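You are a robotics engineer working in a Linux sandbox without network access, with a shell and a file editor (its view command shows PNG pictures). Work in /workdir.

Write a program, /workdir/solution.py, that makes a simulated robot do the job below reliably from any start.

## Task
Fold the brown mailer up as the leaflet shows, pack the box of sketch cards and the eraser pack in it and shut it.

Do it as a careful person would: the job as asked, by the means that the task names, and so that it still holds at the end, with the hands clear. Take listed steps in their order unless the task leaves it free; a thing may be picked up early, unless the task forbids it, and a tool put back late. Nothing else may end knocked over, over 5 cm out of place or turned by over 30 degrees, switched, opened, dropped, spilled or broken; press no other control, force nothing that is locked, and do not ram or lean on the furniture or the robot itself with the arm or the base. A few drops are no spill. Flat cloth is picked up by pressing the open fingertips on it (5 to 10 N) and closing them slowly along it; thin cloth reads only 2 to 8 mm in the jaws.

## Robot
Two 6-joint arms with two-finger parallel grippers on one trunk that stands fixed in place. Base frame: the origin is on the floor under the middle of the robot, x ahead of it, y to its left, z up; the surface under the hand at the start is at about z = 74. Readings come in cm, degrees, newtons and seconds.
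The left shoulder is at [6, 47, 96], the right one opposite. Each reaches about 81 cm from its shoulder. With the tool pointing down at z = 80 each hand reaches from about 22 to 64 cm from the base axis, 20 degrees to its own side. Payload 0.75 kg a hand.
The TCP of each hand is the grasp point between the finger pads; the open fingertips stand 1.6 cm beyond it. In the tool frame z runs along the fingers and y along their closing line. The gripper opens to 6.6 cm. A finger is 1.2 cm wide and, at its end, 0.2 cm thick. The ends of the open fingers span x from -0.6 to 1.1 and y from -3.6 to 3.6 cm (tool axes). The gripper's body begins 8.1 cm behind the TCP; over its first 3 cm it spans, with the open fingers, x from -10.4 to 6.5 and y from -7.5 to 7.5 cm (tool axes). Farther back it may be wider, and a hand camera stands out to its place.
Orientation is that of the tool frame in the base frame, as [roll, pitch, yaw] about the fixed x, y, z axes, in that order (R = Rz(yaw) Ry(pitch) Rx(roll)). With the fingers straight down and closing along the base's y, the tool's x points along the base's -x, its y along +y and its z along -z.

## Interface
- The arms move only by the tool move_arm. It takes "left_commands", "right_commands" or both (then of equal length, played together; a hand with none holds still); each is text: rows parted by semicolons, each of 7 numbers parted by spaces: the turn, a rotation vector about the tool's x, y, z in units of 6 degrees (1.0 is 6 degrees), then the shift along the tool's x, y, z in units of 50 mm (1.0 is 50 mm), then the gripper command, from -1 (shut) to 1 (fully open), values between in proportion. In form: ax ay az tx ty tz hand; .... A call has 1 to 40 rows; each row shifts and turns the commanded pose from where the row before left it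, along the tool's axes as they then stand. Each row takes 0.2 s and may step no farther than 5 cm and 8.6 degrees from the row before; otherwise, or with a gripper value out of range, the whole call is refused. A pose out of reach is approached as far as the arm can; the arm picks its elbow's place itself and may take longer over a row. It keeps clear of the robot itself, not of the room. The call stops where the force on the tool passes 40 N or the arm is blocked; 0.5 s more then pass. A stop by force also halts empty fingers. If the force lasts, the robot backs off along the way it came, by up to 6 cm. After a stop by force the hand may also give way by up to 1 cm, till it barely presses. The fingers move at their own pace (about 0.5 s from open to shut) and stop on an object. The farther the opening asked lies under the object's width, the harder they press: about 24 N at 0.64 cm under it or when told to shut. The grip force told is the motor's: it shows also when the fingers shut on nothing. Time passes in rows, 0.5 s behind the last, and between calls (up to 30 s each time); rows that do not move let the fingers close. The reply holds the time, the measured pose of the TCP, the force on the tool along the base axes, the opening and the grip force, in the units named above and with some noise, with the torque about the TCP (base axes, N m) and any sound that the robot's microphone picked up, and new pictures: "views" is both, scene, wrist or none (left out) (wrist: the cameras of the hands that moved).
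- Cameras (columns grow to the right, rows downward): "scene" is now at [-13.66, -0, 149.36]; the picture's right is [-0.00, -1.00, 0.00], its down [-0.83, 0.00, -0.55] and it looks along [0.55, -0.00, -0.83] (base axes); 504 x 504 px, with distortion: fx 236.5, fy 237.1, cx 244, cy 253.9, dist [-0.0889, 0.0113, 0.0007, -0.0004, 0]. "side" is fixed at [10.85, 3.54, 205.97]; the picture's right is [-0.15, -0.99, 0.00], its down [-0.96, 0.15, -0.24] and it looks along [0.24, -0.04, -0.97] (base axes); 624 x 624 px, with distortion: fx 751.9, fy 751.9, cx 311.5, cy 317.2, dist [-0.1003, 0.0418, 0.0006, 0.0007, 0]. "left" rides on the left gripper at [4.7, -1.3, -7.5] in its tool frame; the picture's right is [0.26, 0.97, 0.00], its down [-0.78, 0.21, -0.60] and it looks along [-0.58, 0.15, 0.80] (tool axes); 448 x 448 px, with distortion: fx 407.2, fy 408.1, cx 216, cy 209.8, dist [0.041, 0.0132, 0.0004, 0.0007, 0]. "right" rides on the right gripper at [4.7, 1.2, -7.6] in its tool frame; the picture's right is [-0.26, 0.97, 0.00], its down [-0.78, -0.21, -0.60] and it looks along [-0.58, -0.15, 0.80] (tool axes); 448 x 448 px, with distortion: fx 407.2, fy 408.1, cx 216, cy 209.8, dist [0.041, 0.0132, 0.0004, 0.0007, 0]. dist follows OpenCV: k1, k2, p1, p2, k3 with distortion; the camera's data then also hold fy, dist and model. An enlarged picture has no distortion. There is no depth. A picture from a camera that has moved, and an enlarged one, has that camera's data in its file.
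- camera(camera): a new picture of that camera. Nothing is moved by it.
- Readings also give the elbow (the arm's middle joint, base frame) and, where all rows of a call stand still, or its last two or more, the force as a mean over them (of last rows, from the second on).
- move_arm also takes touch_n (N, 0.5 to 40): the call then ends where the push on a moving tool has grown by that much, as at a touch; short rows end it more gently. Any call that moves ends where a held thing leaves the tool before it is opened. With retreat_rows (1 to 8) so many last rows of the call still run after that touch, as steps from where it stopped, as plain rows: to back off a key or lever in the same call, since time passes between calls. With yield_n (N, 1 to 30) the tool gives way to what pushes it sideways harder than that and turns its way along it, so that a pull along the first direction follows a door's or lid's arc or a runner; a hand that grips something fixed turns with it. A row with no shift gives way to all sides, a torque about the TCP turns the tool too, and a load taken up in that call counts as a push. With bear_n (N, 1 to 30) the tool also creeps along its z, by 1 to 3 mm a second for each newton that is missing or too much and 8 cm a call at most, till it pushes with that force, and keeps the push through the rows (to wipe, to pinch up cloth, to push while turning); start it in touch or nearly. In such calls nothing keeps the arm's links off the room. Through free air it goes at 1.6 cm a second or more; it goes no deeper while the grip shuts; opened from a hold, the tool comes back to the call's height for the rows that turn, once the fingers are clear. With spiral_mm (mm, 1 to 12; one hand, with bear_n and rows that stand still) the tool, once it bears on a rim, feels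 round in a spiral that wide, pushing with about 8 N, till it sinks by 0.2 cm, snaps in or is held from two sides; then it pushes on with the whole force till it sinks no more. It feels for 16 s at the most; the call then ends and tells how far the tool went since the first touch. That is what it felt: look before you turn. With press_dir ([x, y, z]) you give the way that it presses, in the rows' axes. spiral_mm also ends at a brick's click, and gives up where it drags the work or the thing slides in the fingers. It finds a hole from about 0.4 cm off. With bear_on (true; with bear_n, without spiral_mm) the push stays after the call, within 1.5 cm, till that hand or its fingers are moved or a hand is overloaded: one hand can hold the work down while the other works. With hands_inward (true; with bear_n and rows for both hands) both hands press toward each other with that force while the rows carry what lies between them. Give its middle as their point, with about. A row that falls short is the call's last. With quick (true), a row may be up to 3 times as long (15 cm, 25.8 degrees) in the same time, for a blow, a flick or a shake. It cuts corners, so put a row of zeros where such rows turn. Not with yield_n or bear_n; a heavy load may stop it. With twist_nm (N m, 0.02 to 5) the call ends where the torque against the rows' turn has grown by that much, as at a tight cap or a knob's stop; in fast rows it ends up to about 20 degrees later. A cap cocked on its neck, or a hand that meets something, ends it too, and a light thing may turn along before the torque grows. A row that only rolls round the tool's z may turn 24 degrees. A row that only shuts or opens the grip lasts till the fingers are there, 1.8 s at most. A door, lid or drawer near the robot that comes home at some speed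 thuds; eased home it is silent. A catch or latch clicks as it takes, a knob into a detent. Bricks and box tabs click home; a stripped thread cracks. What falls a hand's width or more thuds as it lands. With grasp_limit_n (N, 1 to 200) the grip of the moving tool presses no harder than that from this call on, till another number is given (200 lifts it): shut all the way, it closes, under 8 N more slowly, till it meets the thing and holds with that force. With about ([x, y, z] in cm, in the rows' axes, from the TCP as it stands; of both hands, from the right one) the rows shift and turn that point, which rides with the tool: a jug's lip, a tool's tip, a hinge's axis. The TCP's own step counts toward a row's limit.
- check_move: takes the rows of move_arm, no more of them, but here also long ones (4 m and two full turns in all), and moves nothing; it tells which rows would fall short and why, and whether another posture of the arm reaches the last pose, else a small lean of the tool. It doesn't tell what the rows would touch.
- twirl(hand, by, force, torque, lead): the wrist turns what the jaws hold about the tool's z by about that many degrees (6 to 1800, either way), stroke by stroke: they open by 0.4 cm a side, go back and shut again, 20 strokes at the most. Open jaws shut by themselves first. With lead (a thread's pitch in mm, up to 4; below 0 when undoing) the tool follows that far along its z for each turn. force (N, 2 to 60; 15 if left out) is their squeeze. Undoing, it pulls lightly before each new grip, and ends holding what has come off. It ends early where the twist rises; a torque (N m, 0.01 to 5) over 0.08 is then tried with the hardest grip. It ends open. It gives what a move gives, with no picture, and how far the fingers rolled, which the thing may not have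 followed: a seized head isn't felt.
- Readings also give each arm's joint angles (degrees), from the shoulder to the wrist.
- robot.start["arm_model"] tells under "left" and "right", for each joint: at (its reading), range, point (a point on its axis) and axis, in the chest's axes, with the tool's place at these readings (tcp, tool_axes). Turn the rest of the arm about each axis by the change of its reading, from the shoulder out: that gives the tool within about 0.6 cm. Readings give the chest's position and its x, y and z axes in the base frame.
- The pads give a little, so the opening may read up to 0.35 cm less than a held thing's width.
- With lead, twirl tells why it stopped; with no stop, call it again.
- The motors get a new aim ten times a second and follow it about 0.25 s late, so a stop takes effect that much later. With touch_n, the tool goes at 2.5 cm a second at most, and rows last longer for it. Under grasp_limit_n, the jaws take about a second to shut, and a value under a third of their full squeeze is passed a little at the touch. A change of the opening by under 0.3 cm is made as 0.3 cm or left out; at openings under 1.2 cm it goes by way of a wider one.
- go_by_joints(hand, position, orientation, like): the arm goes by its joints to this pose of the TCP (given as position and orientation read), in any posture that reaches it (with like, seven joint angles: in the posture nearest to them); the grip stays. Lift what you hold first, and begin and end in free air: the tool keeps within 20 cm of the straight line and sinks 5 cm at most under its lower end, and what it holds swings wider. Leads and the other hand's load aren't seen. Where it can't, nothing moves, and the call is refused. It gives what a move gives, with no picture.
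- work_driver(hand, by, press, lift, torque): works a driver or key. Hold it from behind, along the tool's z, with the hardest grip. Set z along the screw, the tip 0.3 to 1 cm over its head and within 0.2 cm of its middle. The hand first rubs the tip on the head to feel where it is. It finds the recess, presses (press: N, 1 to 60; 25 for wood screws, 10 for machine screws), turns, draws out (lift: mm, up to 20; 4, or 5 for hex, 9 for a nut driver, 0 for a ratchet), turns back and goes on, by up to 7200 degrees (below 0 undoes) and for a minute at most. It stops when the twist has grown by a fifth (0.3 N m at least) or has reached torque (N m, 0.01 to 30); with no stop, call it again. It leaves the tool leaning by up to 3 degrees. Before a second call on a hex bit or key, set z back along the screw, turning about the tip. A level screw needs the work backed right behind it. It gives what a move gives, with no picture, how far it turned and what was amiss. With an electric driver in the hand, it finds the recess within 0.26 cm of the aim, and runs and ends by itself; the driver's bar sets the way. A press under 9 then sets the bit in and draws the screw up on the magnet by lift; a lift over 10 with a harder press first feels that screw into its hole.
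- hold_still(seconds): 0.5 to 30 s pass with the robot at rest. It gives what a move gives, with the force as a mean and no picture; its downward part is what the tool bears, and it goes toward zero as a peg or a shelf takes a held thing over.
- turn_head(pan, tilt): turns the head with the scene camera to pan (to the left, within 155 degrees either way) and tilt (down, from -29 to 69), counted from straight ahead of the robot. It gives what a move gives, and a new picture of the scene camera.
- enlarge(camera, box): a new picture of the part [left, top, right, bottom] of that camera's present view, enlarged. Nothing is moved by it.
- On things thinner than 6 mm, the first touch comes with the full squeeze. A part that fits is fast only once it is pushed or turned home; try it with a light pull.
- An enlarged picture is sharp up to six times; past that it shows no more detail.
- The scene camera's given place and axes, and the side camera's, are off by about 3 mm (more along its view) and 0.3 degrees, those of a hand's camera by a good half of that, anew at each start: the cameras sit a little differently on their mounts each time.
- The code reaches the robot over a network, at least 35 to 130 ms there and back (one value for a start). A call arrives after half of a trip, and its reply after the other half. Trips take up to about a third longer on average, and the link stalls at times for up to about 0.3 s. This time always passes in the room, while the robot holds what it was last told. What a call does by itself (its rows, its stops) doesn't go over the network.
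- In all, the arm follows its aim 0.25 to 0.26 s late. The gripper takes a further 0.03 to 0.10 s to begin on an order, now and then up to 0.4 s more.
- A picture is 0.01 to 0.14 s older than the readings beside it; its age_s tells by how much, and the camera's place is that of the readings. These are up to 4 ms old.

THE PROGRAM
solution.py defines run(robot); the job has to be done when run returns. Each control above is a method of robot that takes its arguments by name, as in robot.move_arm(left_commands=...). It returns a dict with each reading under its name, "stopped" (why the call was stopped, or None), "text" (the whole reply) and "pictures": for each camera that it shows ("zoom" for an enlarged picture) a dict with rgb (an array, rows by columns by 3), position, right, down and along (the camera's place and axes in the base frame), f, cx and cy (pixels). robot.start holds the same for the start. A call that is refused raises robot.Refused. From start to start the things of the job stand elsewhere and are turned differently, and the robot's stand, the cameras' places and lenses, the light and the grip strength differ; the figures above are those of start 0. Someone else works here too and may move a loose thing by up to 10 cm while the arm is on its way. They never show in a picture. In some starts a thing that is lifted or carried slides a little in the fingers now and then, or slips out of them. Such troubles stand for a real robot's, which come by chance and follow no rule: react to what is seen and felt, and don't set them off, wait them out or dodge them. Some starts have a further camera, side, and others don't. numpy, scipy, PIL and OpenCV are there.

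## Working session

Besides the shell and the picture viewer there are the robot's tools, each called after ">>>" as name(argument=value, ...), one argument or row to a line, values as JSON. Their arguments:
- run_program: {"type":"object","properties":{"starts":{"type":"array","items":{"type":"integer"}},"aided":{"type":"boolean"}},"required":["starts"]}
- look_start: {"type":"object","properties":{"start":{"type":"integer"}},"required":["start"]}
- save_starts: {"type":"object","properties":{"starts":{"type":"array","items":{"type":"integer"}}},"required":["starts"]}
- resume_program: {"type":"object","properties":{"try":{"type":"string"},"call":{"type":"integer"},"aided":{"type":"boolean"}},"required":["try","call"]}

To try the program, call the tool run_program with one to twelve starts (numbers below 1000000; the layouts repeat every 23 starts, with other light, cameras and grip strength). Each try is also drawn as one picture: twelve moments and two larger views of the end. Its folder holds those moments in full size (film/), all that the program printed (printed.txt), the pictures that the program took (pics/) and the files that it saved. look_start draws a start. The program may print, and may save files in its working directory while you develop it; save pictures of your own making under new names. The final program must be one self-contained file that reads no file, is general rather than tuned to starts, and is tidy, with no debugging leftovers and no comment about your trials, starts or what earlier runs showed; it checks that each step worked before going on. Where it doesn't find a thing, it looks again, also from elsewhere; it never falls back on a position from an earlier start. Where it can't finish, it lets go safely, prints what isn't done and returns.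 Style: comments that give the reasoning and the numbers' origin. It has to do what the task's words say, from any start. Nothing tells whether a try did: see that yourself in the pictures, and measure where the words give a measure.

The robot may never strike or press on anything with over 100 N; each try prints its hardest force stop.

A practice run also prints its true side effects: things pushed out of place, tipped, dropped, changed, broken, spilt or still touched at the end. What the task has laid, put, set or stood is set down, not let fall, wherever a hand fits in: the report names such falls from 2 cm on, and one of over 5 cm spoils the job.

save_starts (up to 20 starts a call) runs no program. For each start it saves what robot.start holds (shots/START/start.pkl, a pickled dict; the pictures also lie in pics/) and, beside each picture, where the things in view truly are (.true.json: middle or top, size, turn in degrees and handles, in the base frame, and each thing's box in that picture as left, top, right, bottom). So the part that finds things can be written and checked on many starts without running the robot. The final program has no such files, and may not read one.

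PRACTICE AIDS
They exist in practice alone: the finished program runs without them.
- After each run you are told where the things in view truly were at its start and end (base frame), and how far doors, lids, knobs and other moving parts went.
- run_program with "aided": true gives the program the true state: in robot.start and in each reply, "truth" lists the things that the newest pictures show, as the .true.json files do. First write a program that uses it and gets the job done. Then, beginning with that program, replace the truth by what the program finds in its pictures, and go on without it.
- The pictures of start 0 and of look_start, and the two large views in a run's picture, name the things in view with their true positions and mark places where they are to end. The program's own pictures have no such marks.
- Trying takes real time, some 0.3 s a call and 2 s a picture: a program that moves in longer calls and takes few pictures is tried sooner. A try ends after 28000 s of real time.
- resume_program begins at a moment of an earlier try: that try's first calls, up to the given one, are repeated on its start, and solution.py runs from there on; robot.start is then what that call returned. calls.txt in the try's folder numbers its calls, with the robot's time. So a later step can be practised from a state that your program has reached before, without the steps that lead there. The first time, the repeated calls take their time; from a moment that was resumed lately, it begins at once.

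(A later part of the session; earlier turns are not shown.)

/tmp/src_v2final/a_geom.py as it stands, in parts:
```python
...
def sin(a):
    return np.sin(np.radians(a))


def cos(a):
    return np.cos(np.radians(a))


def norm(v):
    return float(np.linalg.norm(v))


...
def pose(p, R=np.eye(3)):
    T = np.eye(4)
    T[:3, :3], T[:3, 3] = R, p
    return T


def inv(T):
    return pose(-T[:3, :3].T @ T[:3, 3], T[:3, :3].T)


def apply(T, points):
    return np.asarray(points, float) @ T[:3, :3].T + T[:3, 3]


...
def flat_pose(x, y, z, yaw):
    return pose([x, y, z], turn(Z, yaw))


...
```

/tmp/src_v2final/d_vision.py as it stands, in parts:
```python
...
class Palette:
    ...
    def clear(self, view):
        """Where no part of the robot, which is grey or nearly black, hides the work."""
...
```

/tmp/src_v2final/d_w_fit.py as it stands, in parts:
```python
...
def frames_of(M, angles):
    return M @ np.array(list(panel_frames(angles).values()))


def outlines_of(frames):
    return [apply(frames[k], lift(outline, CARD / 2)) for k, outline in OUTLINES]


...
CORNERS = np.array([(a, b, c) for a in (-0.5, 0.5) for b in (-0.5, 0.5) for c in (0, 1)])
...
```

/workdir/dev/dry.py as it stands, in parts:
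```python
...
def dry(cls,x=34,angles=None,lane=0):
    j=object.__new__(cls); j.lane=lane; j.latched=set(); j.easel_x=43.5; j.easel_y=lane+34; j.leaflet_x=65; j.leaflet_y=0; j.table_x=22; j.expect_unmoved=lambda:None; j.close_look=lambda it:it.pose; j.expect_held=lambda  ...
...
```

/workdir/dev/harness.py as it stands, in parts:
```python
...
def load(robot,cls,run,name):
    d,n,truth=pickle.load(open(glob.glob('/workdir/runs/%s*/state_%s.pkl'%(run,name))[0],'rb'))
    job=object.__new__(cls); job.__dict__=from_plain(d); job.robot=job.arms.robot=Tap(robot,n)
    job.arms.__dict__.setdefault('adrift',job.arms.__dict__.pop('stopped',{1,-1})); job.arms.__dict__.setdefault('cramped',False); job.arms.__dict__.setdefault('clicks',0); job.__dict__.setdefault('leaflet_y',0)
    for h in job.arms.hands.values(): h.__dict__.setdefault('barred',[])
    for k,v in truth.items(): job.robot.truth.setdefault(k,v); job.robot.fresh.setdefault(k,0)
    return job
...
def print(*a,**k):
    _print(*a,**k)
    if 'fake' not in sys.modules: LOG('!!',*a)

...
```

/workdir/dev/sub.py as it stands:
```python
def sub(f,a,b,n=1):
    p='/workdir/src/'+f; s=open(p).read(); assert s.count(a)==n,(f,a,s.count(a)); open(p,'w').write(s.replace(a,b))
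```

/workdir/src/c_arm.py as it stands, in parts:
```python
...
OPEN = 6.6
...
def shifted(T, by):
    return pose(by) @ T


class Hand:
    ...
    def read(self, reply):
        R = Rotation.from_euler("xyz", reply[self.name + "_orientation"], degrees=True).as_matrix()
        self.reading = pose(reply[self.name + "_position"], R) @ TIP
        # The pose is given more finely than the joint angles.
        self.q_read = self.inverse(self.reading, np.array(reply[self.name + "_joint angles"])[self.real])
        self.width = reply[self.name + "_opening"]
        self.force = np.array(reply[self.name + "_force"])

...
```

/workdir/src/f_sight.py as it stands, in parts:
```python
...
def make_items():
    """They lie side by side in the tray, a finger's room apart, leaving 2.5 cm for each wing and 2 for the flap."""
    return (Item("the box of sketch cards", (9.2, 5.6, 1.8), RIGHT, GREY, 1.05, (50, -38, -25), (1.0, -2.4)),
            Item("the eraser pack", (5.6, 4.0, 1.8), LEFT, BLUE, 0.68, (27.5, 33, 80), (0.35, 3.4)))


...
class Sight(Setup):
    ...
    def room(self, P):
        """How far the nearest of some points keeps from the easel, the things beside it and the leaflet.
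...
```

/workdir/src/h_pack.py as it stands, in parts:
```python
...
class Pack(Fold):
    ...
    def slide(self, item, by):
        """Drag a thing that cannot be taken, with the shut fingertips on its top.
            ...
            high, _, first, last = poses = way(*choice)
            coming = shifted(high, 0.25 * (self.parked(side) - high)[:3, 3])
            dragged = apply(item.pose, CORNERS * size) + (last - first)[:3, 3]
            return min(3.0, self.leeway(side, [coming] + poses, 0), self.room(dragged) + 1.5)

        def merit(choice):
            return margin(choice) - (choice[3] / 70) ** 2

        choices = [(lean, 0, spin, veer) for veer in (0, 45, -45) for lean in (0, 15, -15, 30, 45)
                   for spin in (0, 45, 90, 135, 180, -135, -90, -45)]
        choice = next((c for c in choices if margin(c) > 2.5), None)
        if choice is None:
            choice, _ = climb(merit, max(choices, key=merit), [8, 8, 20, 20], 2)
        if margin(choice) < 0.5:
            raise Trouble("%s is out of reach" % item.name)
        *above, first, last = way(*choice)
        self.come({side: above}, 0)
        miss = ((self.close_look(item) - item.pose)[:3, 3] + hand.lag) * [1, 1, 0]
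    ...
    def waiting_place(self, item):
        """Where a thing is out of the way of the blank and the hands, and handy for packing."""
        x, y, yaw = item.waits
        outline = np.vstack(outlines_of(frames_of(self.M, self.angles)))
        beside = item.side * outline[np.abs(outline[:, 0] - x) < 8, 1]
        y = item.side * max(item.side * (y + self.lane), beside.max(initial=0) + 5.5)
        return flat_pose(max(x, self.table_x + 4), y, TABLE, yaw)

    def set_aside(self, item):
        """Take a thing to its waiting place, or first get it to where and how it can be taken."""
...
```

```bash
cd /workdir; cat src/a_geom.py src/b_model.py src/e_setup.py
```

```text
"""Fold the brown mailer as its leaflet shows, pack the sketch cards and the eraser pack, and shut it.

The program keeps a model of the mailer: its pose on the table and the angle of each crease. Every
motion is worked out from that model, and after every step the model is fitted to a new picture; a
step is repeated till the picture shows it done. The arms and cameras are first calibrated on the
flat blank. Heights, leans and grips of the hands are chosen so that the hand's body, its cameras and
its wrist clear the table and the other panels, within the ranges of the joints.
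"""

import contextlib
import re
from functools import partial

import cv2
import numpy as np
from scipy.optimize import least_squares
from scipy.spatial.transform import Rotation

LEFT, RIGHT = 1, -1                     # a side is the sign of y (or v) on it
SIDES = (LEFT, RIGHT)
NAME = {LEFT: "left", RIGHT: "right"}
X, Y, Z = np.eye(3)
TABLE = 74.0                            # height of the table top
PLATE_X, PLATE_TOP = 18.3, 82.2         # the front edge of the robot's own plate, which the arms stand on


class Trouble(Exception):
    """A step did not work; the text says what is not done."""


# ---------------------------------------------------------------------------
# Geometry (cm and degrees; poses are 4 x 4 matrices)
# ---------------------------------------------------------------------------

def sin(a):
    return np.sin(np.radians(a))


def cos(a):
    return np.cos(np.radians(a))


def norm(v):
    return float(np.linalg.norm(v))


def unit(v):
    return np.asarray(v, float) / norm(v)


def turn(axis, degrees):
    return cv2.Rodrigues(unit(axis) * np.radians(degrees))[0]


def turn_vector(R):
    """The rotation vector of R, in degrees."""
    return np.degrees(Rotation.from_matrix(R).as_rotvec())


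def pose(p, R=np.eye(3)):
    T = np.eye(4)
    T[:3, :3], T[:3, 3] = R, p
    return T


def inv(T):
    return pose(-T[:3, :3].T @ T[:3, 3], T[:3, :3].T)


def apply(T, points):
    return np.asarray(points, float) @ T[:3, :3].T + T[:3, 3]


def about(point, R):
    """The motion that turns by R about a point."""
    return pose(point - R @ np.asarray(point, float), R)


def nudge(x, centre=np.zeros(3)):
    """A shift x[:3] with a turn by the rotation vector x[3:6] about centre."""
    R = cv2.Rodrigues(np.radians(np.asarray(x[3:6], float)))[0]
    return pose(x[:3] + centre - R @ centre, R)


def flat_pose(x, y, z, yaw):
    return pose([x, y, z], turn(Z, yaw))


def yaw_of(T):
    return float(np.degrees(np.arctan2(T[1, 0], T[0, 0])))


def shares(count):
    """The ends of count equal parts of the way from 0 to 1."""
    return (np.arange(count) + 1) / count


def between(A, B, f):
    R = cv2.Rodrigues(np.radians(turn_vector(A[:3, :3].T @ B[:3, :3])) * f)[0]
    return pose(A[:3, 3] + (B[:3, 3] - A[:3, 3]) * f, A[:3, :3] @ R)


# ---------------------------------------------------------------------------
# The mailer. Its frame lies on the table under the middle of the floor:
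# u from the front wall to the lid, v to the left, w up. The outline was
# measured in an enlarged picture of the flat blank, to about 0.3 mm.
# ---------------------------------------------------------------------------

CARD = 0.25             # thickness of the board
HALF_U = 5.9            # middle of the floor to the front and back creases
HALF_V = 9.3            # middle of the floor to the side creases
EAR_V = 9.0             # the ears' creases
WING_V = 8.27           # the lid wings' creases
TUCK_U = 22.65          # the tuck flap's crease
RIM_TOP = 5.6           # height of a finished side wall


class Panel:
    def __init__(self, parent, hinge, axis, outline):
        self.parent = parent
        self.hinge = np.array([*hinge, CARD / 2])
        self.axis = np.array(axis, float)       # positive angles fold the panel in
        self.outline = np.array(outline, float)


def make_panels():
    """Panels by name, each after its parent; those of one side as (name, side)."""
    def both_v(half):
        return half + [(u, -v) for u, v in half[::-1]]

    def both_u(half):
        return half + [(-u, v) for u, v in half[::-1]]

    panels = {
        "floor": Panel(None, (0, 0), Z, both_v([(-HALF_U, HALF_V), (HALF_U, HALF_V)])),
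        "front": Panel("floor", (-HALF_U, 0), Y, both_v(
            [(-5.9, 9.0), (-11.2, 9.0), (-11.2, 1.1), (-10.65, 0.95), (-10.25, 0.55), (-10.1, 0.01)])),
        "back": Panel("floor", (HALF_U, 0), -Y, both_v([(5.9, 9.0), (11.2, 9.0)])),
        "lid": Panel("back", (11.2, 0), -Y, both_v([(11.2, 8.27), (22.65, 8.27)])),
        "tuck": Panel("lid", (22.65, 0), -Y, both_v(
            [(22.65, 7.73), (25.14, 7.73), (25.95, 7.56), (26.67, 7.1), (27.15, 6.4), (27.33, 5.52)])),
    }
    ear = [(6.2, 9.0), (6.2, 14.02), (6.57, 14.42), (9.4, 14.42), (10.8, 11.97), (11.0, 9.0)]
    for s in SIDES:
        for name, parent, crease, outline in (
                ("outer", "floor", HALF_V, both_u([(5.9, 9.3), (6.06, 9.9), (6.06, 14.65)])),
                ("rim", ("outer", s), 14.65, both_u([(5.62, 14.65), (5.62, 15.3)])),
                ("inner", ("rim", s), 15.3, both_u(
                    [(5.62, 15.3), (5.33, 20.35), (4.3, 20.35), (4.05, 20.66), (2.15, 20.66), (1.9, 20.35)])),
                ("front ear", "front", EAR_V, [(-u, v) for u, v in ear]),
                ("back ear", "back", EAR_V, ear),
                ("wing", "lid", WING_V,
                 [(11.45, 8.27), (11.58, 8.9), (11.97, 9.62), (12.64, 10.36), (13.7, 11.18), (14.9, 11.9),
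                  (16.3, 12.56), (20.43, 12.56), (22.0, 8.27)])):
            panels[name, s] = Panel(parent, (0, s * crease), s * X, np.array(outline) * [1, s])
    return panels


PANELS = make_panels()
SLOTS = [np.array([(1.87, 8.43), (4.3, 8.43), (4.3, 8.89), (1.87, 8.89)]) * [a, b]
         for a in (1, -1) for b in (1, -1)]


def panel_frames(angles):
    """For each panel, the motion from where it lies in the flat blank to where it is folded."""
    frames = {}
    for name, panel in PANELS.items():
        frames[name] = np.eye(4) if panel.parent is None else \
            frames[panel.parent] @ about(panel.hinge, turn(panel.axis, angles.get(name, 0.0)))
    return frames


def folded(name, angles, u, v, above=0.0):
    """Where a point of a panel lies when folded; above counts from the middle of the board."""
    return apply(panel_frames(angles)[name], [u, v, CARD / 2 + above])


def lift(outline, w):
    return np.c_[outline, np.full(len(outline), w)]


# ---------------------------------------------------------------------------
# Getting about, and calibrating on the flat blank
# ---------------------------------------------------------------------------

HEAD = 0                # stands for the scene camera, as a side does for a hand's camera
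ENOUGH_EDGE = 80        # points on the blank's edge that make a view worth using: some 28 cm of it


class Setup:
    """What is known of the robot and the mailer, and the motions that all steps share."""

    def __init__(self, robot):
        self.robot = robot
        self.arms = Arms(robot)
        self.M = None                   # the mailer's pose
        self.angles = {name: 0.0 for name in PANELS if name != "floor"}     # its creases' angles
        self.latched = set()            # the sides whose walls were felt to be home
        self.head_fix = np.eye(4)       # the scene camera's true pose in the frame of its given one
        self.palettes = {}              # by camera

    def place(self, side, u, v, w, R):
        """A hand pose in the mailer's frame; v counts toward the given side."""
        return self.M @ pose([u, side * v, w], R)

    def along(self, side, u, v, w):
        """A vector in the mailer's frame; v counts toward the given side."""
        return self.M[:3, :3] @ [u, side * v, w]

    def parked(self, side):
        """Here a hand hides nothing of the work from the scene camera."""
        return pose([32, side * 27, 104], aim(side, 10, 0, -60))

    def park(self, *sides):
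        self.arms.move({s: self.arms[s].swing(self.parked(s)) for s in sides or SIDES})

    def leave(self, ways, **options):
        """Go by some waypoints to the parking places, without turning the hands further."""
        self.arms.move({s: way + [pose(self.parked(s)[:3, 3], way[-1][:3, :3])] for s, way in ways.items()}, **options)

    def come(self, ways, opening):
        """Turn each hand at its parking place, then go through its waypoints, which lie in free air."""
        self.arms.settle(*ways)
        turns = {s: self.arms[s].swing(pose(self.parked(s)[:3, 3], ways[s][0][:3, :3])) for s in ways}
        count = max(map(len, turns.values()))
        self.arms.move({s: turns[s] + turns[s][-1:] * (count - len(turns[s])) + ways[s] for s in ways},
                       grip={s: opening for s in ways}, free=True)
        for _ in range(2):          # an arm that is stretched far sags more, which each further move makes good in part
            low = [s for s in ways if norm(self.arms[s].lag) > 0.75]
            if low:
                self.arms.move({s: self.arms[s].goal for s in low}, free=True)
        self.expect_at(*ways)
        self.expect_unmoved()

    def expect_at(self, *sides, within=1.0):
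        """In free air a hand ends within 4 mm of its goal; one that is much farther off has met something."""
        for s in sides:
            if norm(self.arms[s].lag) > within:
                raise Trouble("the %s hand did not get where it was meant to" % NAME[s])

    def pinch(self, *sides):
        """Shut the fingers on a panel."""
        self.arms.move({}, grip={s: 0 for s in sides}, rest=2)
        self.expect_card(*sides)

    def expect_card(self, *sides):
        """The board reads a little thinner than it is, or thicker while it lies askew; empty fingers read 0."""
        if not all(0.1 < self.arms[s].width < 1.0 for s in sides):
            raise Trouble("a hand has no hold of the board")

    def hold(self, side, T, opening=0.0, force=14):
        """Hold the mailer down with the fingertips at T; the friction of 14 N outweighs what folding takes."""
        self.come({side: [shifted(T, 9 * Z), shifted(T, 1.2 * Z)]}, opening)
        self.arms.move({side: [T, T]}, push={side: [0 * Z, -force * Z]}, speed=0.6)
        self.expect_at(side)

    def hold_rim(self, side, u, v):
        """Hold the box down on a side wall; the fingers come in from outside, past the wing."""
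        T = self.place(side, u, v, RIM_TOP, aim(side, 20, -3, 90))
        self.come({side: [shifted(T, self.along(side, 0, 4, 6)), shifted(T, self.along(side, 0, 1, 1))]}, 0)
        self.arms.move({side: [shifted(T, 0.6 * Z), T, T]}, push={side: [0 * Z, 0 * Z, -15 * Z]}, speed=0.5)
        self.expect_at(side)

    def unhold(self, side):
        T = self.arms[side].goal
        self.leave({side: [T, shifted(T, 1.2 * Z), shifted(T, 8 * Z - 3 * T[:3, 2])]}, push={side: 0 * Z})

    def withdraw(self):
        """After a mishap: stop pushing, let go, back out and park; a hand that holds the mailer down goes last."""
        if self.arms.carrying:
            with contextlib.suppress(Trouble):
                self.lower_load()
        for s in sorted(SIDES, key=lambda s: norm(self.arms[s].push)):
            hand = self.arms[s]
            if norm(hand.now[:3, 3] - self.parked(s)[:3, 3]) < 3:
                continue
            T, loose = hand.now, min(OPEN, hand.width + 1)
            out = T @ pose(-6 * Z)
            up = shifted(out, max(0, TABLE + 20 - out[2, 3]) * Z)       # over the open lid
            for way, grip in (([T, T], [hand.opening, loose]), (out, loose), (up, loose)):
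                with contextlib.suppress(Trouble):
                    self.arms.move({s: way}, grip={s: grip}, push={s: 0 * Z}, speed=1.2, grasp_limit_n=200)
            with contextlib.suppress(Trouble):
                self.leave({s: [hand.goal]})
        self.park()
        self.arms.settle(*SIDES)

    def lower_load(self):
        """Lower a carried thing till it rests on something, unless it has left the fingers."""
        hand, self.arms.carrying = self.arms[self.arms.carrying], None
        while hand.width > 3 and hand.lag[2] > -0.5 and hand.goal[2, 3] > TABLE + 0.7:
            self.arms.move({hand.side: shifted(hand.goal, -0.6 * Z)}, rest=1)

    def zoom(self, points, margin):
        """An enlarged scene picture of some points, with a margin in cm round them."""
        px = self.head.project(np.reshape(points, (-1, 3)))
        low, high = px.min(0), px.max(0)
        half = (high - low).max() / 2 + margin * self.head.f[0] / 92        # the work is some 92 cm from the camera
        half = np.clip(half, self.head.size / 12, self.head.size / 2)       # more than six times shows no more
        x, y = np.clip((low + high) / 2, half, self.head.size - half)
        box = [int(round(n)) for n in (x - half, y - half, x + half, y + half)]
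        view = View(self.robot.enlarge(camera="scene", box=box)["pictures"]["zoom"])
        view.pose = view.given @ self.head_fix
        return view

    def overview(self):
        """A picture of all the table that the hands can reach."""
        return self.zoom([47, 0, TABLE], 56)

    def hand_view(self, side, reply=None):
        """The picture of a hand's camera from a reply, or a new one, with the camera's true pose."""
        hand = self.arms[side]
        reply = reply or self.robot.camera(camera=hand.name)
        view = View(reply["pictures"][hand.name])
        view.q, view.on_hand = hand.q_read, inv(hand.reading) @ view.given
        view.pose = hand.now @ view.on_hand @ hand.mount
        return view

    def find_blank(self):
        """Clear the view and seek the flat blank's outline; where it is not seen, turn the head and look wider."""
        self.arms.move({s: shifted(self.arms[s].now, max(0, TABLE + 26 - self.arms[s].now[2, 3]) * Z) for s in SIDES},
                       grip={s: OPEN for s in SIDES})
        self.park()
        self.arms.settle(*SIDES)
        for tilt, margin in ((54, 42), (62, 56), (44, 56)):
            self.head = View(self.robot.turn_head(pan=0, tilt=tilt)["pictures"]["scene"])
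            view = self.zoom([42, 0, TABLE], margin)
            card = from_above(view, Palette(view).card(view))
            self.M, score = seek(card, [outline for _, outline in OUTLINES], range(-90, 91, 3))
            if score > 0.6:
                return
        raise Trouble("the flat mailer was not found")

    def measure_blank(self):
        """Refine the flat blank's pose in a scene picture; returns the view and the edges found in it."""
        view = self.zoom(apply(self.M, [7, 0, 0]), 25)
        P, px, n = blank_edges(view, self.M, slide=15)
        if len(P) > ENOUGH_EDGE:
            fit = least_squares(lambda x: ((view.project(apply(moved(self.M, x), P)) - px) * n).sum(1), np.zeros(3),
                                loss="cauchy")
            self.M = moved(self.M, fit.x)
        return view, (P, px, n)

    def hand_shots(self, side):
        """Views of the blank, with its edges in them, from six postures that differ as much as the work's will."""
        shots = []
        for u, v, height, out, back, spin in (
                (2, 9, 21, 8, -5, 25), (4, 6, 15, 32, -12, -25), (1, 5, 22, 5, 0, -55),
                (0, 6, 12, 15, -22, -95), (-2, 8, 17, 20, 8, -140), (2, 9, 14, 5, 20, -100)):
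            R = aim(side, out, back, spin)
            look = R @ [-0.58, 0, 0.8]          # the camera's axis; it sits 4.7 beside and 9.1 behind the fingertips
            target = self.M[:3, 3] + [u, side * v, 0]
            target[1] = side * max(side * target[1], 3)
            tip = target + look * (height + 8) / look[2] - R @ [4.7, 0, -9.1]
            tip[:2] = np.clip(tip[0], 26, 44), side * np.clip(side * tip[1], 0, 20)     # short of the easel
            view = self.hand_view(side, self.arms.move({side: pose(tip, R)}, free=True, views="wrist"))
            edges = blank_edges(view, self.M, slide=70)         # a hand may truly stand 10 degrees off its reading
            if len(edges[0]) > ENOUGH_EDGE:
                shots.append((view, edges))
        self.park(side)
        return shots

    def calibrate(self):
        """Find the arms' joint offsets and the cameras' true poses from their views of the flat blank.

        The readings alone put the fingertips up to 2 cm off; after this, hands and cameras agree to about 2 mm.
        """
        for _ in range(3):
            self.find_blank()
            self.measure_blank()
            before, shots = self.M, {s: self.hand_shots(s) for s in SIDES}
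            view, edges = self.measure_blank()
            shots[HEAD] = [(view, edges)]
            unmoved = len(edges[0]) > ENOUGH_EDGE and norm(self.M - before) < 0.2
            if unmoved and min(len(shots[s]) for s in SIDES) >= 3:
                break
        else:
            raise Trouble("the cameras got no steady view of the flat mailer")
        # The unknowns: the blank's pose, the scene camera's, and for each arm six offsets and its camera's pose.
        part = {HEAD: slice(3, 9), LEFT: slice(9, 21), RIGHT: slice(21, 33)}
        # How far off each unknown is likely to be: the cameras as specified, the wrist's joints by some degrees.
        spread = np.r_[.3, .3, .6, .3, .3, .3, np.tile([1, .3, .3, 3, 3, 3, .15, .15, .4, .2, .2, .2], 2)]

        def misses(x):
            out = [x[3:] / spread]
            for s, views in shots.items():
                y = x[part[s]]
                for view, (P, px, n) in views:
                    camera = view.given if s == HEAD else self.arms[s].forward(view.q + y[:6]) @ view.on_hand
                    seen = view.pixels(apply(inv(camera @ nudge(y[-6:])) @ moved(self.M, x), P[::2]))
                    out.append(0.3 * ((seen - px[::2]) * n[::2]).sum(1))        # neighbours share their errors
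            return np.concatenate(out)

        x = least_squares(misses, least_squares(misses, np.zeros(33), max_nfev=12).x, loss="soft_l1", max_nfev=12).x
        self.M, self.head_fix = moved(self.M, x), nudge(x[part[HEAD]])
        for s in SIDES:
            self.arms[s].offsets, self.arms[s].mount = x[part[s]][:6], nudge(x[part[s]][6:])
        self.palettes = {s: Palette(max(views, key=lambda shot: len(shot[1][0]))[0]) for s, views in shots.items()}
```

```bash
cd /workdir; cat src/c_arm.py; python3 -c "
import pickle
o=pickle.load(open('/tmp/lay2.pkl','rb'))
for k in sorted(o): print(k,str({a:b for a,b in o[k].items() if a not in('white','run','span')}).replace('np.float64','').replace(\"'\",''))"
```

```text
# ---------------------------------------------------------------------------
# The arms
# ---------------------------------------------------------------------------

TIP = pose([0.25, 0.0, 1.55])   # the middle of the fingertips, in the tool frame
OPEN = 6.6
DOWN = np.diag([-1.0, 1.0, -1.0])
# Measured on the arms: friction leaves each joint so many degrees behind its aim,
# the arm's weight puts it off by so many more, and it gives one radian to so many N m.
JOINT_LAG = np.array([0.28, 0.66, 0.45, 0.13, 0.12, 0.35])
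JOINT_SAG = np.array([0.0, -0.6, 0.1, 0.0, -0.3, 0.0])
JOINT_STIFFNESS = np.array([65, 230, 220, 20, 95, 8])


def aim(side, out=0.0, back=0.0, spin=0.0):
    """A hand's orientation, mirrored for the right hand.

    From fingers down and closing along v, the hand spins about the vertical
    (at -90 the fingers close along u and the hand camera looks inward). Then
    the wrist leans back (to +u) and out (to the hand's own side).
    """
    return turn(X, -side * out) @ turn(Y, back) @ turn(Z, side * spin) @ DOWN


def mirrored(side, T):
    """The pose for either hand that matches the left hand's pose T."""
    return np.diag([1, side, 1, 1]) @ T @ np.diag([1, side, 1, 1])


def shifted(T, by):
    return pose(by) @ T


class Hand:
    """One arm. Its poses are those of the fingertips' middle, where they truly are."""

    def __init__(self, side, start):
        self.side, self.name = side, NAME[side]
        model = start["arm_model"][self.name]
        chest = pose(start["chest position"], np.array(start["chest axes"]).T)
        # The model lists seven joints, of which one has no axis.
        self.real = [k for k, axis in enumerate(model["axis"]) if norm(axis) > 0.5]
        self.at = np.array(model["at"])[self.real]
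        self.limits = np.array(model["range"])[self.real]
        self.points = apply(chest, model["point"])[self.real]
        self.axes = np.array([unit(model["axis"][k]) for k in self.real]) @ chest[:3, :3].T
        tool = Rotation.from_matrix(np.array(model["tool_axes"]).T).as_matrix()
        self.home = chest @ pose(model["tcp"], tool) @ TIP
        self.offsets = np.zeros(6)      # true joint angles minus their readings
        self.mount = np.eye(4)          # the hand camera's true pose in the frame of its given one
        self.opening = start[self.name + "_opening"]
        self.sag = JOINT_SAG.copy()
        self.barred = []                # poses at which the arm could get no farther
        self.read(start)
        self.adopt(self.forward(self.q_read + self.sag))

    def forward(self, q, jacobian=False):
        T, axes, points = np.eye(4), [], []
        for axis, point, angle in zip(self.axes, self.points, q - self.at):
            axes.append(T[:3, :3] @ axis)
            points.append(apply(T, point))
            T = T @ about(point, turn(axis, angle))
        T = T @ self.home
        if not jacobian:
            return T
        return T, np.vstack([np.cross(axes, T[:3, 3] - np.array(points)).T, np.array(axes).T])

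    def inverse(self, goal, q, free=np.ones(6, bool)):
        """The joint angles near q that reach goal, or come closest, with the free joints (damped Newton steps)."""
        # A radian counts as the hand's length; with a joint short, the fingertips' place goes first.
        weight = np.repeat([1, 20 if free.all() else 3], 3)
        for _ in range(60):
            T, J = self.forward(q, True)
            miss = weight * np.r_[goal[:3, 3] - T[:3, 3], np.radians(turn_vector(goal[:3, :3] @ T[:3, :3].T))]
            if norm(miss) < 1e-3:
                break
            J = J * weight[:, None] * free
            step = np.linalg.solve(J.T @ J + (0.02 + norm(miss)) * np.eye(6), J.T @ miss)
            q = q + np.degrees(step) * min(1.0, 0.3 / np.abs(step).max())
        return q

    def posture(self, goal):
        """The joint angles for goal that lie within the joints' ranges, with the wrist bent down."""
        q = self.q_goal + self.offsets
        for f in shares(4):
            q = self.inverse(between(self.goal, goal, f), q)
        if q[4] < 0:
            q = q * [1, 1, 1, 1, -1, 1] + [0, 0, 0, 180, 0, 180]
        return self.inverse(goal, (q + 180) % 360 - 180)

    def swing(self, goal):
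        """Waypoints to goal, on a straight line, that turn the hand the way round that its joints allow."""
        start, first, last = self.goal, self.q_goal + self.offsets, self.posture(goal)
        count = int(np.abs(last - first).max() / 25) + 1
        return [pose(between(start, goal, f)[:3, 3], self.forward(first + (last - first) * f)[:3, :3])
                for f in shares(count)]

    def read(self, reply):
        R = Rotation.from_euler("xyz", reply[self.name + "_orientation"], degrees=True).as_matrix()
        self.reading = pose(reply[self.name + "_position"], R) @ TIP
        # The pose is given more finely than the joint angles.
        self.q_read = self.inverse(self.reading, np.array(reply[self.name + "_joint angles"])[self.real])
        self.width = reply[self.name + "_opening"]
        self.force = np.array(reply[self.name + "_force"])

    def adopt(self, sent):
        """Go on from the present pose; sent is the pose that the robot takes for commanded."""
        self.sent, self.q_goal = sent, self.q_read
        self.way, self.push = np.zeros(6), np.zeros(3)

    @property
    def now(self):
        return self.forward(self.q_read + self.offsets)

    @property
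    def goal(self):
        return self.forward(self.q_goal + self.offsets)

    @property
    def lag(self):
        """From where the fingertips are to where they are meant to be."""
        return self.goal[:3, 3] - self.now[:3, 3]

    def command(self, goal, opening, push):
        """The pose to ask for, so that the fingertips get to goal and push with a force there.

        Each joint is aimed ahead by its friction, its sag and its share of the push.
        """
        q = self.inverse(goal, self.q_goal + self.offsets) - self.offsets
        kept = np.clip(q, self.limits[:, 0] + 3, self.limits[:, 1] - 3)
        if 0 < np.abs(q - kept).max() < 12:         # a little less turn is better than a row that falls short
            q = self.inverse(goal, kept + self.offsets, kept == q) - self.offsets
        self.way = np.clip(self.way + (q - self.q_goal) / 0.1, -1, 1)       # the way each joint last turned
        torques = push @ self.forward(q + self.offsets, True)[1][:3] / 100
        self.q_goal, self.opening, self.push = q, opening, push
        return self.forward(q + self.sag + JOINT_LAG * self.way + np.degrees(torques / JOINT_STIFFNESS))


def row(A, B, opening):
    """The row of move_arm that takes the fingertips from A to B."""
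    step = TIP @ inv(A) @ B @ inv(TIP)
    return [*turn_vector(step[:3, :3]) / 6, *step[:3, 3] / 5, np.clip(2 * opening / OPEN - 1, -1, 1)]


def split(starts, aims):
    """Add aims (for each hand a pose and an opening) in between, as a row may span 5 cm and 8.6 degrees."""
    parted = []
    for ends in aims:
        rows = [row(A, *end) for A, end in zip(starts, ends)]
        parts = 1 + int(max(max(norm(r[:3]) / 1.4, norm(r[3:6]) / 0.97) for r in rows))
        parted += [[(between(A, B, f), opening) for A, (B, opening) in zip(starts, ends)] for f in shares(parts)]
        starts = [B for B, _ in ends]
    return parted


def finger(T, opening, way):
    """The hand's pose that puts one finger, the one on the side of the direction way, at T."""
    return T @ pose([0, -np.sign(T[:3, 1] @ way) * opening / 2, 0])


class Arms:
    """Both arms, moved together."""

    def __init__(self, robot):
        self.robot = robot
        self.hands = {s: Hand(s, robot.start) for s in SIDES}
        self.carrying = None            # the side of a hand that carries a thing
        self.cramped = False            # whether a row has fallen short, at a joint's end or the robot's body
        self.adrift = set(SIDES)        # the sides whose commanded poses are not known exactly
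        self.clicks = 0                 # how many have been heard

    def __getitem__(self, side):
        return self.hands[side]

    def move(self, paths, grip=None, push=None, speed=3.5, rest=0, free=False, **options):
        """Move the hands through their waypoints together, by up to speed cm a row.

        paths gives each moving side a pose or a list of them. grip gives sides the
        opening, and push the force that they are to exert, as one value or one for
        each waypoint; both last till they are changed. After a move that ends free,
        what is left of the miss is taken for sag.
        """
        def listed(value):
            return value if isinstance(value, list) else [value]

        grip, push = grip or {}, push or {}
        sides = [s for s in SIDES if s in paths or s in grip or s in push]
        tracks = {s: [[self[s].goal] + listed(paths.get(s, [])), [self[s].push] + listed(push.get(s, [])),
                      [self[s].opening] + listed(grip.get(s, []))] for s in sides}
        rows = {s: [] for s in sides}
        for k in range(max(2, *(len(p) for s in sides for p in tracks[s])) - 1):
            ends = {s: [p[min(i, len(p) - 1)] for p in tracks[s] for i in (k, k + 1)] for s in sides}
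            # A row takes at most 6 N more push, 2.5 cm of the jaws' way (their own pace) and 6.5 degrees of turn.
            count = max(max(norm(B[:3, 3] - A[:3, 3]) / speed, norm(G - F) / 6, abs(b - a) / 2.5,
                            norm(turn_vector(A[:3, :3].T @ B[:3, :3])) / min(6.5, 8 * speed))
                        for A, B, F, G, a, b in ends.values())
            count = max(1, int(np.ceil(count - 1e-6)))
            for s, (A, B, F, G, a, b) in ends.items():
                rows[s] += [(between(A, B, f), a + (b - a) * f, F + (G - F) * f) for f in shares(count)]
        reply = self.play({s: r + r[-1:] * (rest + free) for s, r in rows.items()}, options)
        for s in sides if free else ():
            self[s].sag = self[s].sag + 0.4 * np.clip(self[s].q_goal - self[s].q_read, -0.6, 0.6)
        return reply

    def play(self, stages, options):
        """Send stages (pose, opening, push) as rows, 40 to a call."""
        sides = list(stages)
        aims = [[(self[s].command(*stage[k]), stage[k][1]) for k, s in enumerate(sides)]
                for stage in zip(*stages.values())]
        for _ in range(60):
            aims = split([self[s].sent for s in sides], aims)
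            batch, commands = aims[:40], {}
            for k, s in enumerate(sides):
                starts = [self[s].sent] + [r[k][0] for r in batch]
                commands[NAME[s] + "_commands"] = "; ".join(
                    " ".join("%.5f" % n for n in row(A, *r[k])) for A, r in zip(starts, batch))
            try:
                reply = self.robot.move_arm(**commands, **options)
            except self.robot.Refused as refusal:
                for s in sides:
                    self[s].adopt(self[s].sent)
                raise Trouble("a move was refused: %s" % refusal)
            for hand in self.hands.values():
                hand.read(reply)
            self.clicks += str(reply.get("heard")).count("click")
            why = reply["stopped"] or ""
            # Card that springs off a finger ends the call as a lost load does; the rows go on from there.
            sprung = re.match(r"stopped in row (\d+).*left the tool", why)
            for k, s in enumerate(sides):
                self[s].sent = self[s].reading if why else batch[-1][k][0]
            short = [text for key, text in reply.items() if key.startswith(("left hand", "right hand"))]
            self.adrift.update(SIDES if why or short else ())
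            self.cramped |= bool(short)
            if short or why and (self.carrying or not sprung):
                for s in sides:
                    self[s].adopt(self[s].reading)
                    self[s].barred += [self[s].now] if short else []
                raise Trouble("a move was cut short: %s" % (why or short[0]))
            for s in set(SIDES) - set(sides) if sprung else ():
                self.renew_hold(s)
            aims = aims[int(sprung.group(1)) - 1 if sprung else 40:]
            if not aims:
                return reply
        raise Trouble("a move was stopped again and again")

    def renew_hold(self, side):
        """A stop may also take the push off a hand that stands still; a firm one shows above the joints' friction."""
        hand, push = self[side], self[side].push
        if norm(push) > 10 and -hand.force @ unit(push) < 0.5 * norm(push):
            hand.sent = hand.reading
            self.play({side: [(hand.goal, hand.opening, f * push) for f in shares(3)]}, {})

    def settle(self, *sides):
        """At the start and after a stop, the commanded poses lie up to 1 cm from where they are noted.

        A move by the joints, however short, puts that right: it ends with the pose that is read as the commanded one.
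        """
        for s in sorted(self.adrift.intersection(sides)):
            hand, like = self[s], np.zeros(7)
            T, like[hand.real] = hand.forward(hand.q_read + hand.sag) @ inv(TIP), hand.q_read
            angles = Rotation.from_matrix(T[:3, :3]).as_euler("xyz", degrees=True)
            try:
                hand.read(self.robot.go_by_joints(hand=hand.name, position=T[:3, 3].tolist(),
                                                  orientation=angles.tolist(), like=like.tolist()))
            except self.robot.Refused:
                hand.adopt(T @ TIP)         # the next best guess: the command lies above the reading by the sag
            else:
                hand.adopt(hand.reading)
                self.adrift.discard(s)


0 {M: ((32.0), (-3.4), -18), easel: (43.2, 28.6), leaflet: 64.4, ly: -10.6, table: 22.4, items: [((51.6), (-25.4), 30, 0.79), ((53.2), (14.2), 15, 0.74)]}
1 {M: ((38.8), (-13.8), 0), easel: (42.8, 24.6), leaflet: 66.4, ly: -8.6, table: 22.0, items: [((53.6), (-29.8), 165, 0.76), ((54.4), (5.0), 30, 0.67)]}
2 {M: ((37.2), (0.6), -6), easel: (44.4, 38.6), leaflet: 65.6, ly: 4.6, table: 23.6, items: [((47.6), (-21.0), 105, 0.85), ((50.8), (28.6), 165, 0.77)]}
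3 {M: ((33.2), (-1.8), -30), easel: (43.2, 33.4), leaflet: 67.6, ly: 2.2, table: 22.0, items: [((34.8), (-29.4), 105, 0.9), ((53.6), (22.6), 45, 0.74)]}
4 {M: ((36.0), (-5.8), -30), easel: (48.0, 23.8), leaflet: 68.8, ly: -17.8, table: 23.6, items: [((50.0), (-34.6), 165, 0.8), ((63.2), (11.8), 120, 0.71)]}
5 {M: ((37.2), (9.4), -18), easel: (42.8, 39.0), leaflet: 66.8, ly: 14.2, table: 22.0, items: [((52.0), (-26.2), 135, 0.85), ((60.4), (29.8), 165, 0.74)]}
6 {M: ((34.0), (-1.8), -18), easel: (43.2, 33.8), leaflet: 63.6, ly: -4.2, table: 22.0, items: [((48.4), (-25.0), 135, 0.8), ((29.6), (25.8), 105, 0.7)]}
7 {M: ((32.8), (3.8), 3), easel: (38.8, 38.6), leaflet: 62.4, ly: 2.6, table: 22.4, items: [((35.6), (-26.6), 105, 0.86), ((50.0), (33.8), 0, 0.71)]}
8 {M: ((34.0), (1.8), -12), easel: (42.8, 34.6), leaflet: 63.6, ly: -1.4, table: 21.6, items: [((44.8), (-24.6), 75, 0.85), ((50.4), (21.0), 30, 0.74)]}
9 {M: ((32.0), (-7.4), 12), easel: (43.2, 28.6), leaflet: 65.6, ly: -9.0, table: 22.0, items: [((50.8), (-29.4), 90, 0.84), ((53.6), (19.8), 15, 0.67)]}
10 {M: ((31.6), (2.6), 3), easel: (43.2, 39.0), leaflet: 65.2, ly: 5.0, table: 22.0, items: [((44.0), (-31.0), 135, 0.81), ((53.2), (23.4), 90, 0.72)]}
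11 {M: ((36.8), (-6.6), 9), easel: (43.6, 38.2), leaflet: 65.6, ly: -0.6, table: 22.4, items: [((54.4), (-19.8), 150, 0.72), ((54.8), (31.0), 150, 0.77)]}
12 {M: ((30.4), (4.2), -21), easel: (38.4, 38.6), leaflet: 60.4, ly: -1.0, table: 22.8, items: [((41.6), (-21.8), 0, 0.84), ((49.2), (18.2), 60, 0.68)]}
13 {M: ((33.2), (-4.2), 18), easel: (43.2, 29.0), leaflet: 64.4, ly: 2.2, table: 22.0, items: [((55.2), (-29.8), 45, 0.82), ((52.0), (17.8), 150, 0.74)]}
14 {M: ((30.4), (-6.6), 12), easel: (42.8, 29.0), leaflet: 63.6, ly: -15.0, table: 22.0, items: [((39.2), (-34.6), 90, 0.88), ((39.6), (20.6), 15, 0.72)]}
15 {M: ((30.4), (8.2), -12), easel: (38.4, 39.4), leaflet: 61.2, ly: -1.8, table: 22.0, items: [((42.4), (-18.2), 105, 0.86), ((51.2), (30.2), 165, 0.66)]}
16 {M: ((34.0), (-5.4), 21), easel: (44.0, 29.0), leaflet: 66.0, ly: -8.2, table: 23.2, items: [((56.4), (-25.8), 135, 0.75), ((43.6), (23.0), 0, 0.66)]}
17 {M: ((35.6), (6.6), -33), easel: (43.2, 29.0), leaflet: 65.6, ly: -11.4, table: 22.0, items: [((53.2), (-23.4), 105, 0.85), ((60.8), (15.4), 135, 0.62)]}
18 {M: ((38.8), (-15.4), 6), easel: (48.8, 19.4), leaflet: 70.4, ly: -11.4, table: 24.0, items: [((54.0), (-38.6), 75, 0.81), ((42.4), (11.0), 30, 0.67)]}
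19 {M: ((35.6), (3.0), -9), easel: (43.6, 38.6), leaflet: 68.0, ly: -6.2, table: 22.4, items: [((46.4), (-20.6), 45, 0.87), ((57.2), (24.2), 105, 0.72)]}
20 {M: ((32.4), (-18.2), 27), easel: (43.2, 23.4), leaflet: 62.8, ly: 1.8, table: 22.0, items: [((54.0), (-39.0), 75, 0.78), ((50.4), (5.8), 15, 0.73)]}
21 {M: ((30.8), (-9.0), -6), easel: (42.8, 23.4), leaflet: 66.0, ly: -0.2, table: 22.0, items: [((62.8), (-36.6), 150, 0.85), ((56.0), (12.2), 60, 0.69)]}
22 {M: ((30.8), (-11.4), -12), easel: (43.6, 24.2), leaflet: 65.6, ly: -7.8, table: 22.4, items: [((44.0), (-41.4), 135, 0.83), ((41.2), (13.0), 60, 0.64)]}
```

```bash
cd /workdir; cat > dev/cover.py <<'EOF'
# python3 dev/dry.py < (CASES=...; this) : follows set_aside's choices for things at displaced places
import time
LAY=pickle.load(open('/tmp/lay2.pkl','rb'))
def job_for(k):
    L=LAY[k]; j=dry(Job); j.arms.quiet=True
    j.M=flat_pose(L['M'][0],L['M'][1],74,L['M'][2]); j.easel_x,j.easel_y=L['easel']; j.leaflet_x=L['leaflet']; j.leaflet_y=L['ly']; j.table_x=L['table']
    j.lane=float(np.clip(j.easel_y-34,-5.5,0)); return j
def chain(k,i,x,y,yaw,verbose=False):
    j=job_for(k); it=make_items()[i]; it.pose=flat_pose(x,y,74,yaw); log=[]; st={}
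    j.come=lambda *a,**kw:None; j.unhold=lambda s:None; j.pick=lambda it,G:st.update(G=G); 
    def put(item,T,spare=OPEN): item.pose=T@inv(st['G']); log.append('carry')
    j.put=put
    moves=[]; j.arms.move=lambda paths,**kw:moves.append(paths)
    tmax=0
    for n in range(9):
        B=j.waiting_place(it)
        if norm(it.pose[:2,3]-B[:2,3])<3: return True,log,tmax
        del moves[:]; st.clear(); t=time.process_time()
        try: j.set_aside(it)
        except Trouble as e: return False,log+[str(e)[-12:]],max(tmax,time.process_time()-t)
        tmax=max(tmax,time.process_time()-t)
        if not st:
            first=moves[0][it.side][-1]; last=moves[1][it.side]
            it.pose=shifted(it.pose,(last-first)[:3,3]*[1,1,0]); log.append('slide(%.0f,%.0f|lean %.0f)'%(*it.pose[:2,3],np.degrees(np.arccos(-first[2,2]))))
    return False,log,tmax
def possible(k,i,x,y,yaw):
    j=job_for(k); it=make_items()[i]; P=apply(flat_pose(x,y,74,yaw),CORNERS*it.size)
    if j.room(P)<0 or P[:,0].min()<j.table_x: return False
    for o in outlines_of(frames_of(j.M,j.angles)):
        if any(cv2.pointPolygonTest(np.float32(o[:,:2]),(float(p[0]),float(p[1])),False)>0 for p in np.vstack([P,[x,y,74]])): return False
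    return True
EOF
(cat dev/cover.py; cat <<'EOF'
for k,i,x,y,yaw in ((182%23,0,68.4,-30.5,150),(166%23,1,63.9,37.1,165)):
    print(k,i,possible(k,i,x,y,yaw),chain(k,i,x,y,yaw),flush=True)
for k in sorted(LAY):
    print(k,[chain(k,i,*LAY[k]['items'][i][:3]) for i in (0,1)],flush=True)
EOF
) | python3 dev/dry.py
```

```text
21 0 True (True, ['carry'], 0.7587977229999999)
5 1 True (True, ['slide(60,31|lean 11)', 'carry'], 6.330159273)
0 [(True, ['carry'], 0.2789792379999998), (True, ['carry'], 1.0277077450000007)]
1 [(True, ['carry'], 0.2510393670000006), (True, ['slide(49,9|lean 30)', 'carry'], 3.434895631)]
2 [(True, ['carry'], 0.14431308600000037), (True, ['carry'], 0.4639023980000001)]
3 [(True, ['carry'], 0.13428106199999945), (True, ['carry'], 0.49692240099999907)]
4 [(True, ['carry'], 0.13551553199999944), (True, ['slide(56,13|lean 36)', 'carry'], 15.213685391000002)]
5 [(True, ['carry'], 0.1474529960000055), (True, ['carry'], 0.9436315319999977)]
6 [(True, ['carry'], 0.156761809999999), (True, ['carry'], 0.3315548079999999)]
7 [(True, ['carry'], 0.15794351999999634), (True, ['carry'], 0.23361077100000216)]
8 [(True, ['carry'], 0.1643933430000004), (True, ['carry'], 0.4487937649999978)]
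9 [(True, ['carry'], 0.12909393900000055), (True, ['carry'], 0.9131316610000013)]
10 [(True, ['carry'], 0.1579392310000003), (True, ['carry'], 0.5775813650000003)]
11 [(True, ['carry'], 0.36566387199999895), (True, ['carry'], 1.3846029600000023)]
12 [(True, ['carry'], 0.14170127500000262), (True, ['carry'], 0.4203618419999984)]
13 [(True, ['carry'], 0.34692232300000114), (True, ['carry'], 0.568341218999997)]
14 [(True, ['carry'], 0.141952725000003), (True, ['carry'], 0.34367309200000307)]
15 [(True, ['carry'], 0.14222621500000088), (True, ['carry'], 0.5944863479999967)]
16 [(True, ['carry'], 0.2352640300000033), (True, ['carry'], 0.3041673969999934)]
17 [(True, ['carry'], 0.1472951670000029), (True, ['carry'], 1.591792091000002)]
18 [(True, ['carry'], 0.13971025300000406), (True, ['carry'], 0.6400182759999993)]
19 [(True, ['carry'], 0.3193738319999966), (True, ['carry'], 0.7459294370000009)]
20 [(True, ['carry'], 0.13949568299999981), (True, ['carry'], 1.4930281130000012)]
21 [(True, ['carry'], 0.4711744809999985), (True, ['carry'], 1.4235997170000019)]
22 [(True, ['carry'], 0.14722102600000397), (True, ['carry'], 0.4538328940000014)]
```

```bash
cd /workdir; for half in 0 1; do (cat dev/cover.py; cat <<EOF
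rng=np.random.default_rng(5+$half)
for k in sorted(LAY)[$half::2]:
    for i in (0,1):
        x0,y0,yaw=LAY[k]['items'][i][:3]
        for a in (0,45,-45,90,-90,135,-135,180):
            r=9 if a%90==0 else 8
            x,y,w=x0+r*cos(a),y0+r*sin(a),yaw+rng.uniform(-25,25)
            if not possible(k,i,x,y,w): continue
            ok,log,t=chain(k,i,x,y,w)
            print('OK ' if ok else 'BAD',k,i,'(%.1f,%.1f,%.0f)'%(x,y,w),log,'%.1f'%t,flush=True)
EOF
) | OMP_NUM_THREADS=1 nohup python3 dev/dry.py > /tmp/cover$half.txt 2>&1 &
done; sleep 560; wc -l /tmp/cover?.txt; grep BAD /tmp/cover?.txt
```

```text
  138 /tmp/cover0.txt
  124 /tmp/cover1.txt
  262 total
/tmp/cover0.txt:BAD 4 1 (72.2,11.8,117) ['out of reach'] 21.6
/tmp/cover0.txt:BAD 4 1 (68.9,6.1,107) ['out of reach'] 21.2
/tmp/cover0.txt:BAD 4 1 (63.2,20.8,111) ['out of reach'] 11.8
/tmp/cover1.txt:BAD 5 1 (60.4,38.8,183) ['out of reach'] 5.5
/tmp/cover1.txt:BAD 9 1 (59.3,25.5,22) ['out of reach'] 6.6
/tmp/cover1.txt:BAD 11 1 (60.5,36.7,152) ['out of reach'] 6.2
```

```bash
cd /workdir; sleep 60; wc -l /tmp/cover?.txt; grep BAD /tmp/cover?.txt; pgrep -f dry.py; grep -n "def climb" -A22 src/d_w_fit.py src/d_vision.py | head -40; grep -h slide /tmp/cover?.txt | awk '{print}' | cut -c1-150 | head -70
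```

```text
  138 /tmp/cover0.txt
  124 /tmp/cover1.txt
  262 total
/tmp/cover0.txt:BAD 4 1 (72.2,11.8,117) ['out of reach'] 21.6
/tmp/cover0.txt:BAD 4 1 (68.9,6.1,107) ['out of reach'] 21.2
/tmp/cover0.txt:BAD 4 1 (63.2,20.8,111) ['out of reach'] 11.8
/tmp/cover1.txt:BAD 5 1 (60.4,38.8,183) ['out of reach'] 5.5
/tmp/cover1.txt:BAD 9 1 (59.3,25.5,22) ['out of reach'] 6.6
/tmp/cover1.txt:BAD 11 1 (60.5,36.7,152) ['out of reach'] 6.2
src/d_w_fit.py:108:def climb(score, x, strides, rounds):
src/d_w_fit.py-109-    """Change one number at a time for as long as the score rises; each round halves the strides."""
src/d_w_fit.py-110-    x = np.array(x, float)
src/d_w_fit.py-111-    best = score(x)
src/d_w_fit.py-112-    for share in 0.5 ** np.arange(rounds):
src/d_w_fit.py-113-        for _ in range(6):
src/d_w_fit.py-114-            before = best
src/d_w_fit.py-115-            for stride in np.diag(strides) * share:
src/d_w_fit.py-116-                for way in (stride, -stride):
src/d_w_fit.py-117-                    reached = best
src/d_w_fit.py-118-                    for _ in range(12):
src/d_w_fit.py-119-                        tried = score(x + way)
src/d_w_fit.py-120-                        if tried <= best:
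src/d_w_fit.py-121-                            break
src/d_w_fit.py-122-                        x, best = x + way, tried
src/d_w_fit.py-123-                    if best > reached:
src/d_w_fit.py-124-                        break
src/d_w_fit.py-125-            if best < before + 0.3:
src/d_w_fit.py-126-                break
src/d_w_fit.py-127-    return x, best
src/d_w_fit.py-128-
src/d_w_fit.py-129-
src/d_w_fit.py-130-def moved(M, x):
OK  4 1 (68.9,17.5,135) ['slide(64,12|lean 34)', 'slide(57,13|lean 36)', 'slide(50,14|lean 30)', 'carry'] 18.0
OK  4 1 (63.2,2.8,135) ['slide(56,2|lean 45)', 'slide(51,7|lean 30)', 'carry'] 19.1
OK  4 1 (57.5,6.1,120) ['slide(51,10|lean 30)', 'carry'] 3.6
OK  10 1 (62.2,23.4,65) ['slide(56,21|lean 15)', 'carry'] 2.2
OK  16 0 (62.1,-31.5,112) ['slide(56,-27|lean 15)', 'carry'] 0.4
OK  16 0 (56.4,-16.8,117) ['slide(49,-16|lean 15)', 'carry'] 0.4
OK  20 1 (59.4,5.8,21) ['slide(53,9|lean 30)', 'carry'] 3.7
OK  1 1 (60.1,10.7,11) ['slide(53,12|lean 30)', 'carry'] 2.9
OK  1 1 (54.4,14.0,48) ['slide(47,15|lean 11)', 'carry'] 7.3
OK  7 1 (59.0,33.8,17) ['slide(54,29|lean 0)', 'carry'] 2.0
OK  7 1 (55.7,39.5,-20) ['slide(52,34|lean 16)', 'carry'] 3.8
OK  9 1 (62.6,19.8,33) ['slide(59,14|lean 15)', 'carry'] 3.6
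OK  11 1 (63.8,31.0,149) ['slide(62,24|lean 15)', 'carry'] 2.6
OK  13 1 (61.0,17.8,131) ['slide(54,17|lean 15)', 'carry'] 1.7
OK  13 1 (57.7,23.5,164) ['slide(54,18|lean 8)', 'carry'] 6.7
OK  17 0 (62.2,-23.4,91) ['slide(56,-21|lean 15)', 'carry'] 1.0
OK  17 0 (58.9,-17.7,108) ['slide(52,-17|lean 15)', 'carry'] 0.8
OK  17 1 (69.8,15.4,150) ['slide(63,15|lean 46)', 'slide(56,15|lean 30)', 'carry'] 18.3
OK  17 1 (66.5,21.1,155) ['slide(63,15|lean 30)', 'slide(56,15|lean 30)', 'carry'] 5.0
OK  17 1 (60.8,24.4,132) ['slide(54,22|lean 0)', 'carry'] 8.7
OK  17 1 (60.8,6.4,127) ['slide(54,9|lean 34)', 'carry'] 17.0
OK  19 1 (62.9,29.9,82) ['slide(57,26|lean 15)', 'carry'] 1.5
OK  21 0 (71.8,-36.6,142) ['slide(66,-33|lean 30)', 'carry'] 2.4
OK  21 1 (61.7,17.9,66) ['slide(57,13|lean 17)', 'carry'] 11.7
OK  21 1 (61.7,6.5,80) ['slide(55,7|lean 39)', 'carry'] 16.0
OK  21 1 (56.0,3.2,38) ['slide(51,8|lean 30)', 'carry'] 3.6
```

```bash
cd /workdir; python3 - <<'EOF'
exec(open('dev/sub.py').read())
sub('h_pack.py','''        choices = [(lean, 0, spin, veer) for veer in (0, 45, -45) for lean in (0, 15, -15, 30, 45)
                   for spin in (0, 45, 90, 135, 180, -135, -90, -45)]''','''        choices = [(lean, out, spin, veer) for out in (0, -20) for veer in (0, 45, -45) for lean in (0, 15, -15, 30, 45)
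                   for spin in (0, 45, 90, 135, 180, -135, -90, -45)]''')
EOF
for half in 0 1; do (cat dev/cover.py; cat <<EOF
for c in ((4,1,72.2,11.8,117),(5,1,60.4,38.8,183),(4,1,68.9,6.1,107),(9,1,59.3,25.5,22),(4,1,63.2,20.8,111),(11,1,60.5,36.7,152),(5,1,63.9,37.1,165),(4,1,63.2,11.8,120))[$half::2]:
    print(c,chain(*c),flush=True)
EOF
) | OMP_NUM_THREADS=1 python3 dev/dry.py > /tmp/c$half.txt & done; wait; cat /tmp/c0.txt /tmp/c1.txt
```

```text
(4, 1, 72.2, 11.8, 117) (False, ['out of reach'], 40.505266764)
(4, 1, 68.9, 6.1, 107) (False, ['out of reach'], 42.50662427700001)
(4, 1, 63.2, 20.8, 111) (True, ['slide(56,19|lean 25)', 'slide(49,18|lean 25)', 'carry'], 22.326187628)
(5, 1, 63.9, 37.1, 165) (True, ['slide(59,32|lean 46)', 'carry'], 13.770770318000004)
(5, 1, 60.4, 38.8, 183) (True, ['slide(56,33|lean 37)', 'carry'], 10.831972846000001)
(9, 1, 59.3, 25.5, 22) (True, ['slide(53,22|lean 20)', 'carry'], 11.641058263000001)
(11, 1, 60.5, 36.7, 152) (True, ['slide(56,32|lean 28)', 'carry'], 11.054774512000002)
(4, 1, 63.2, 11.8, 120) (True, ['slide(56,13|lean 37)', 'carry'], 30.043854460000006)
```

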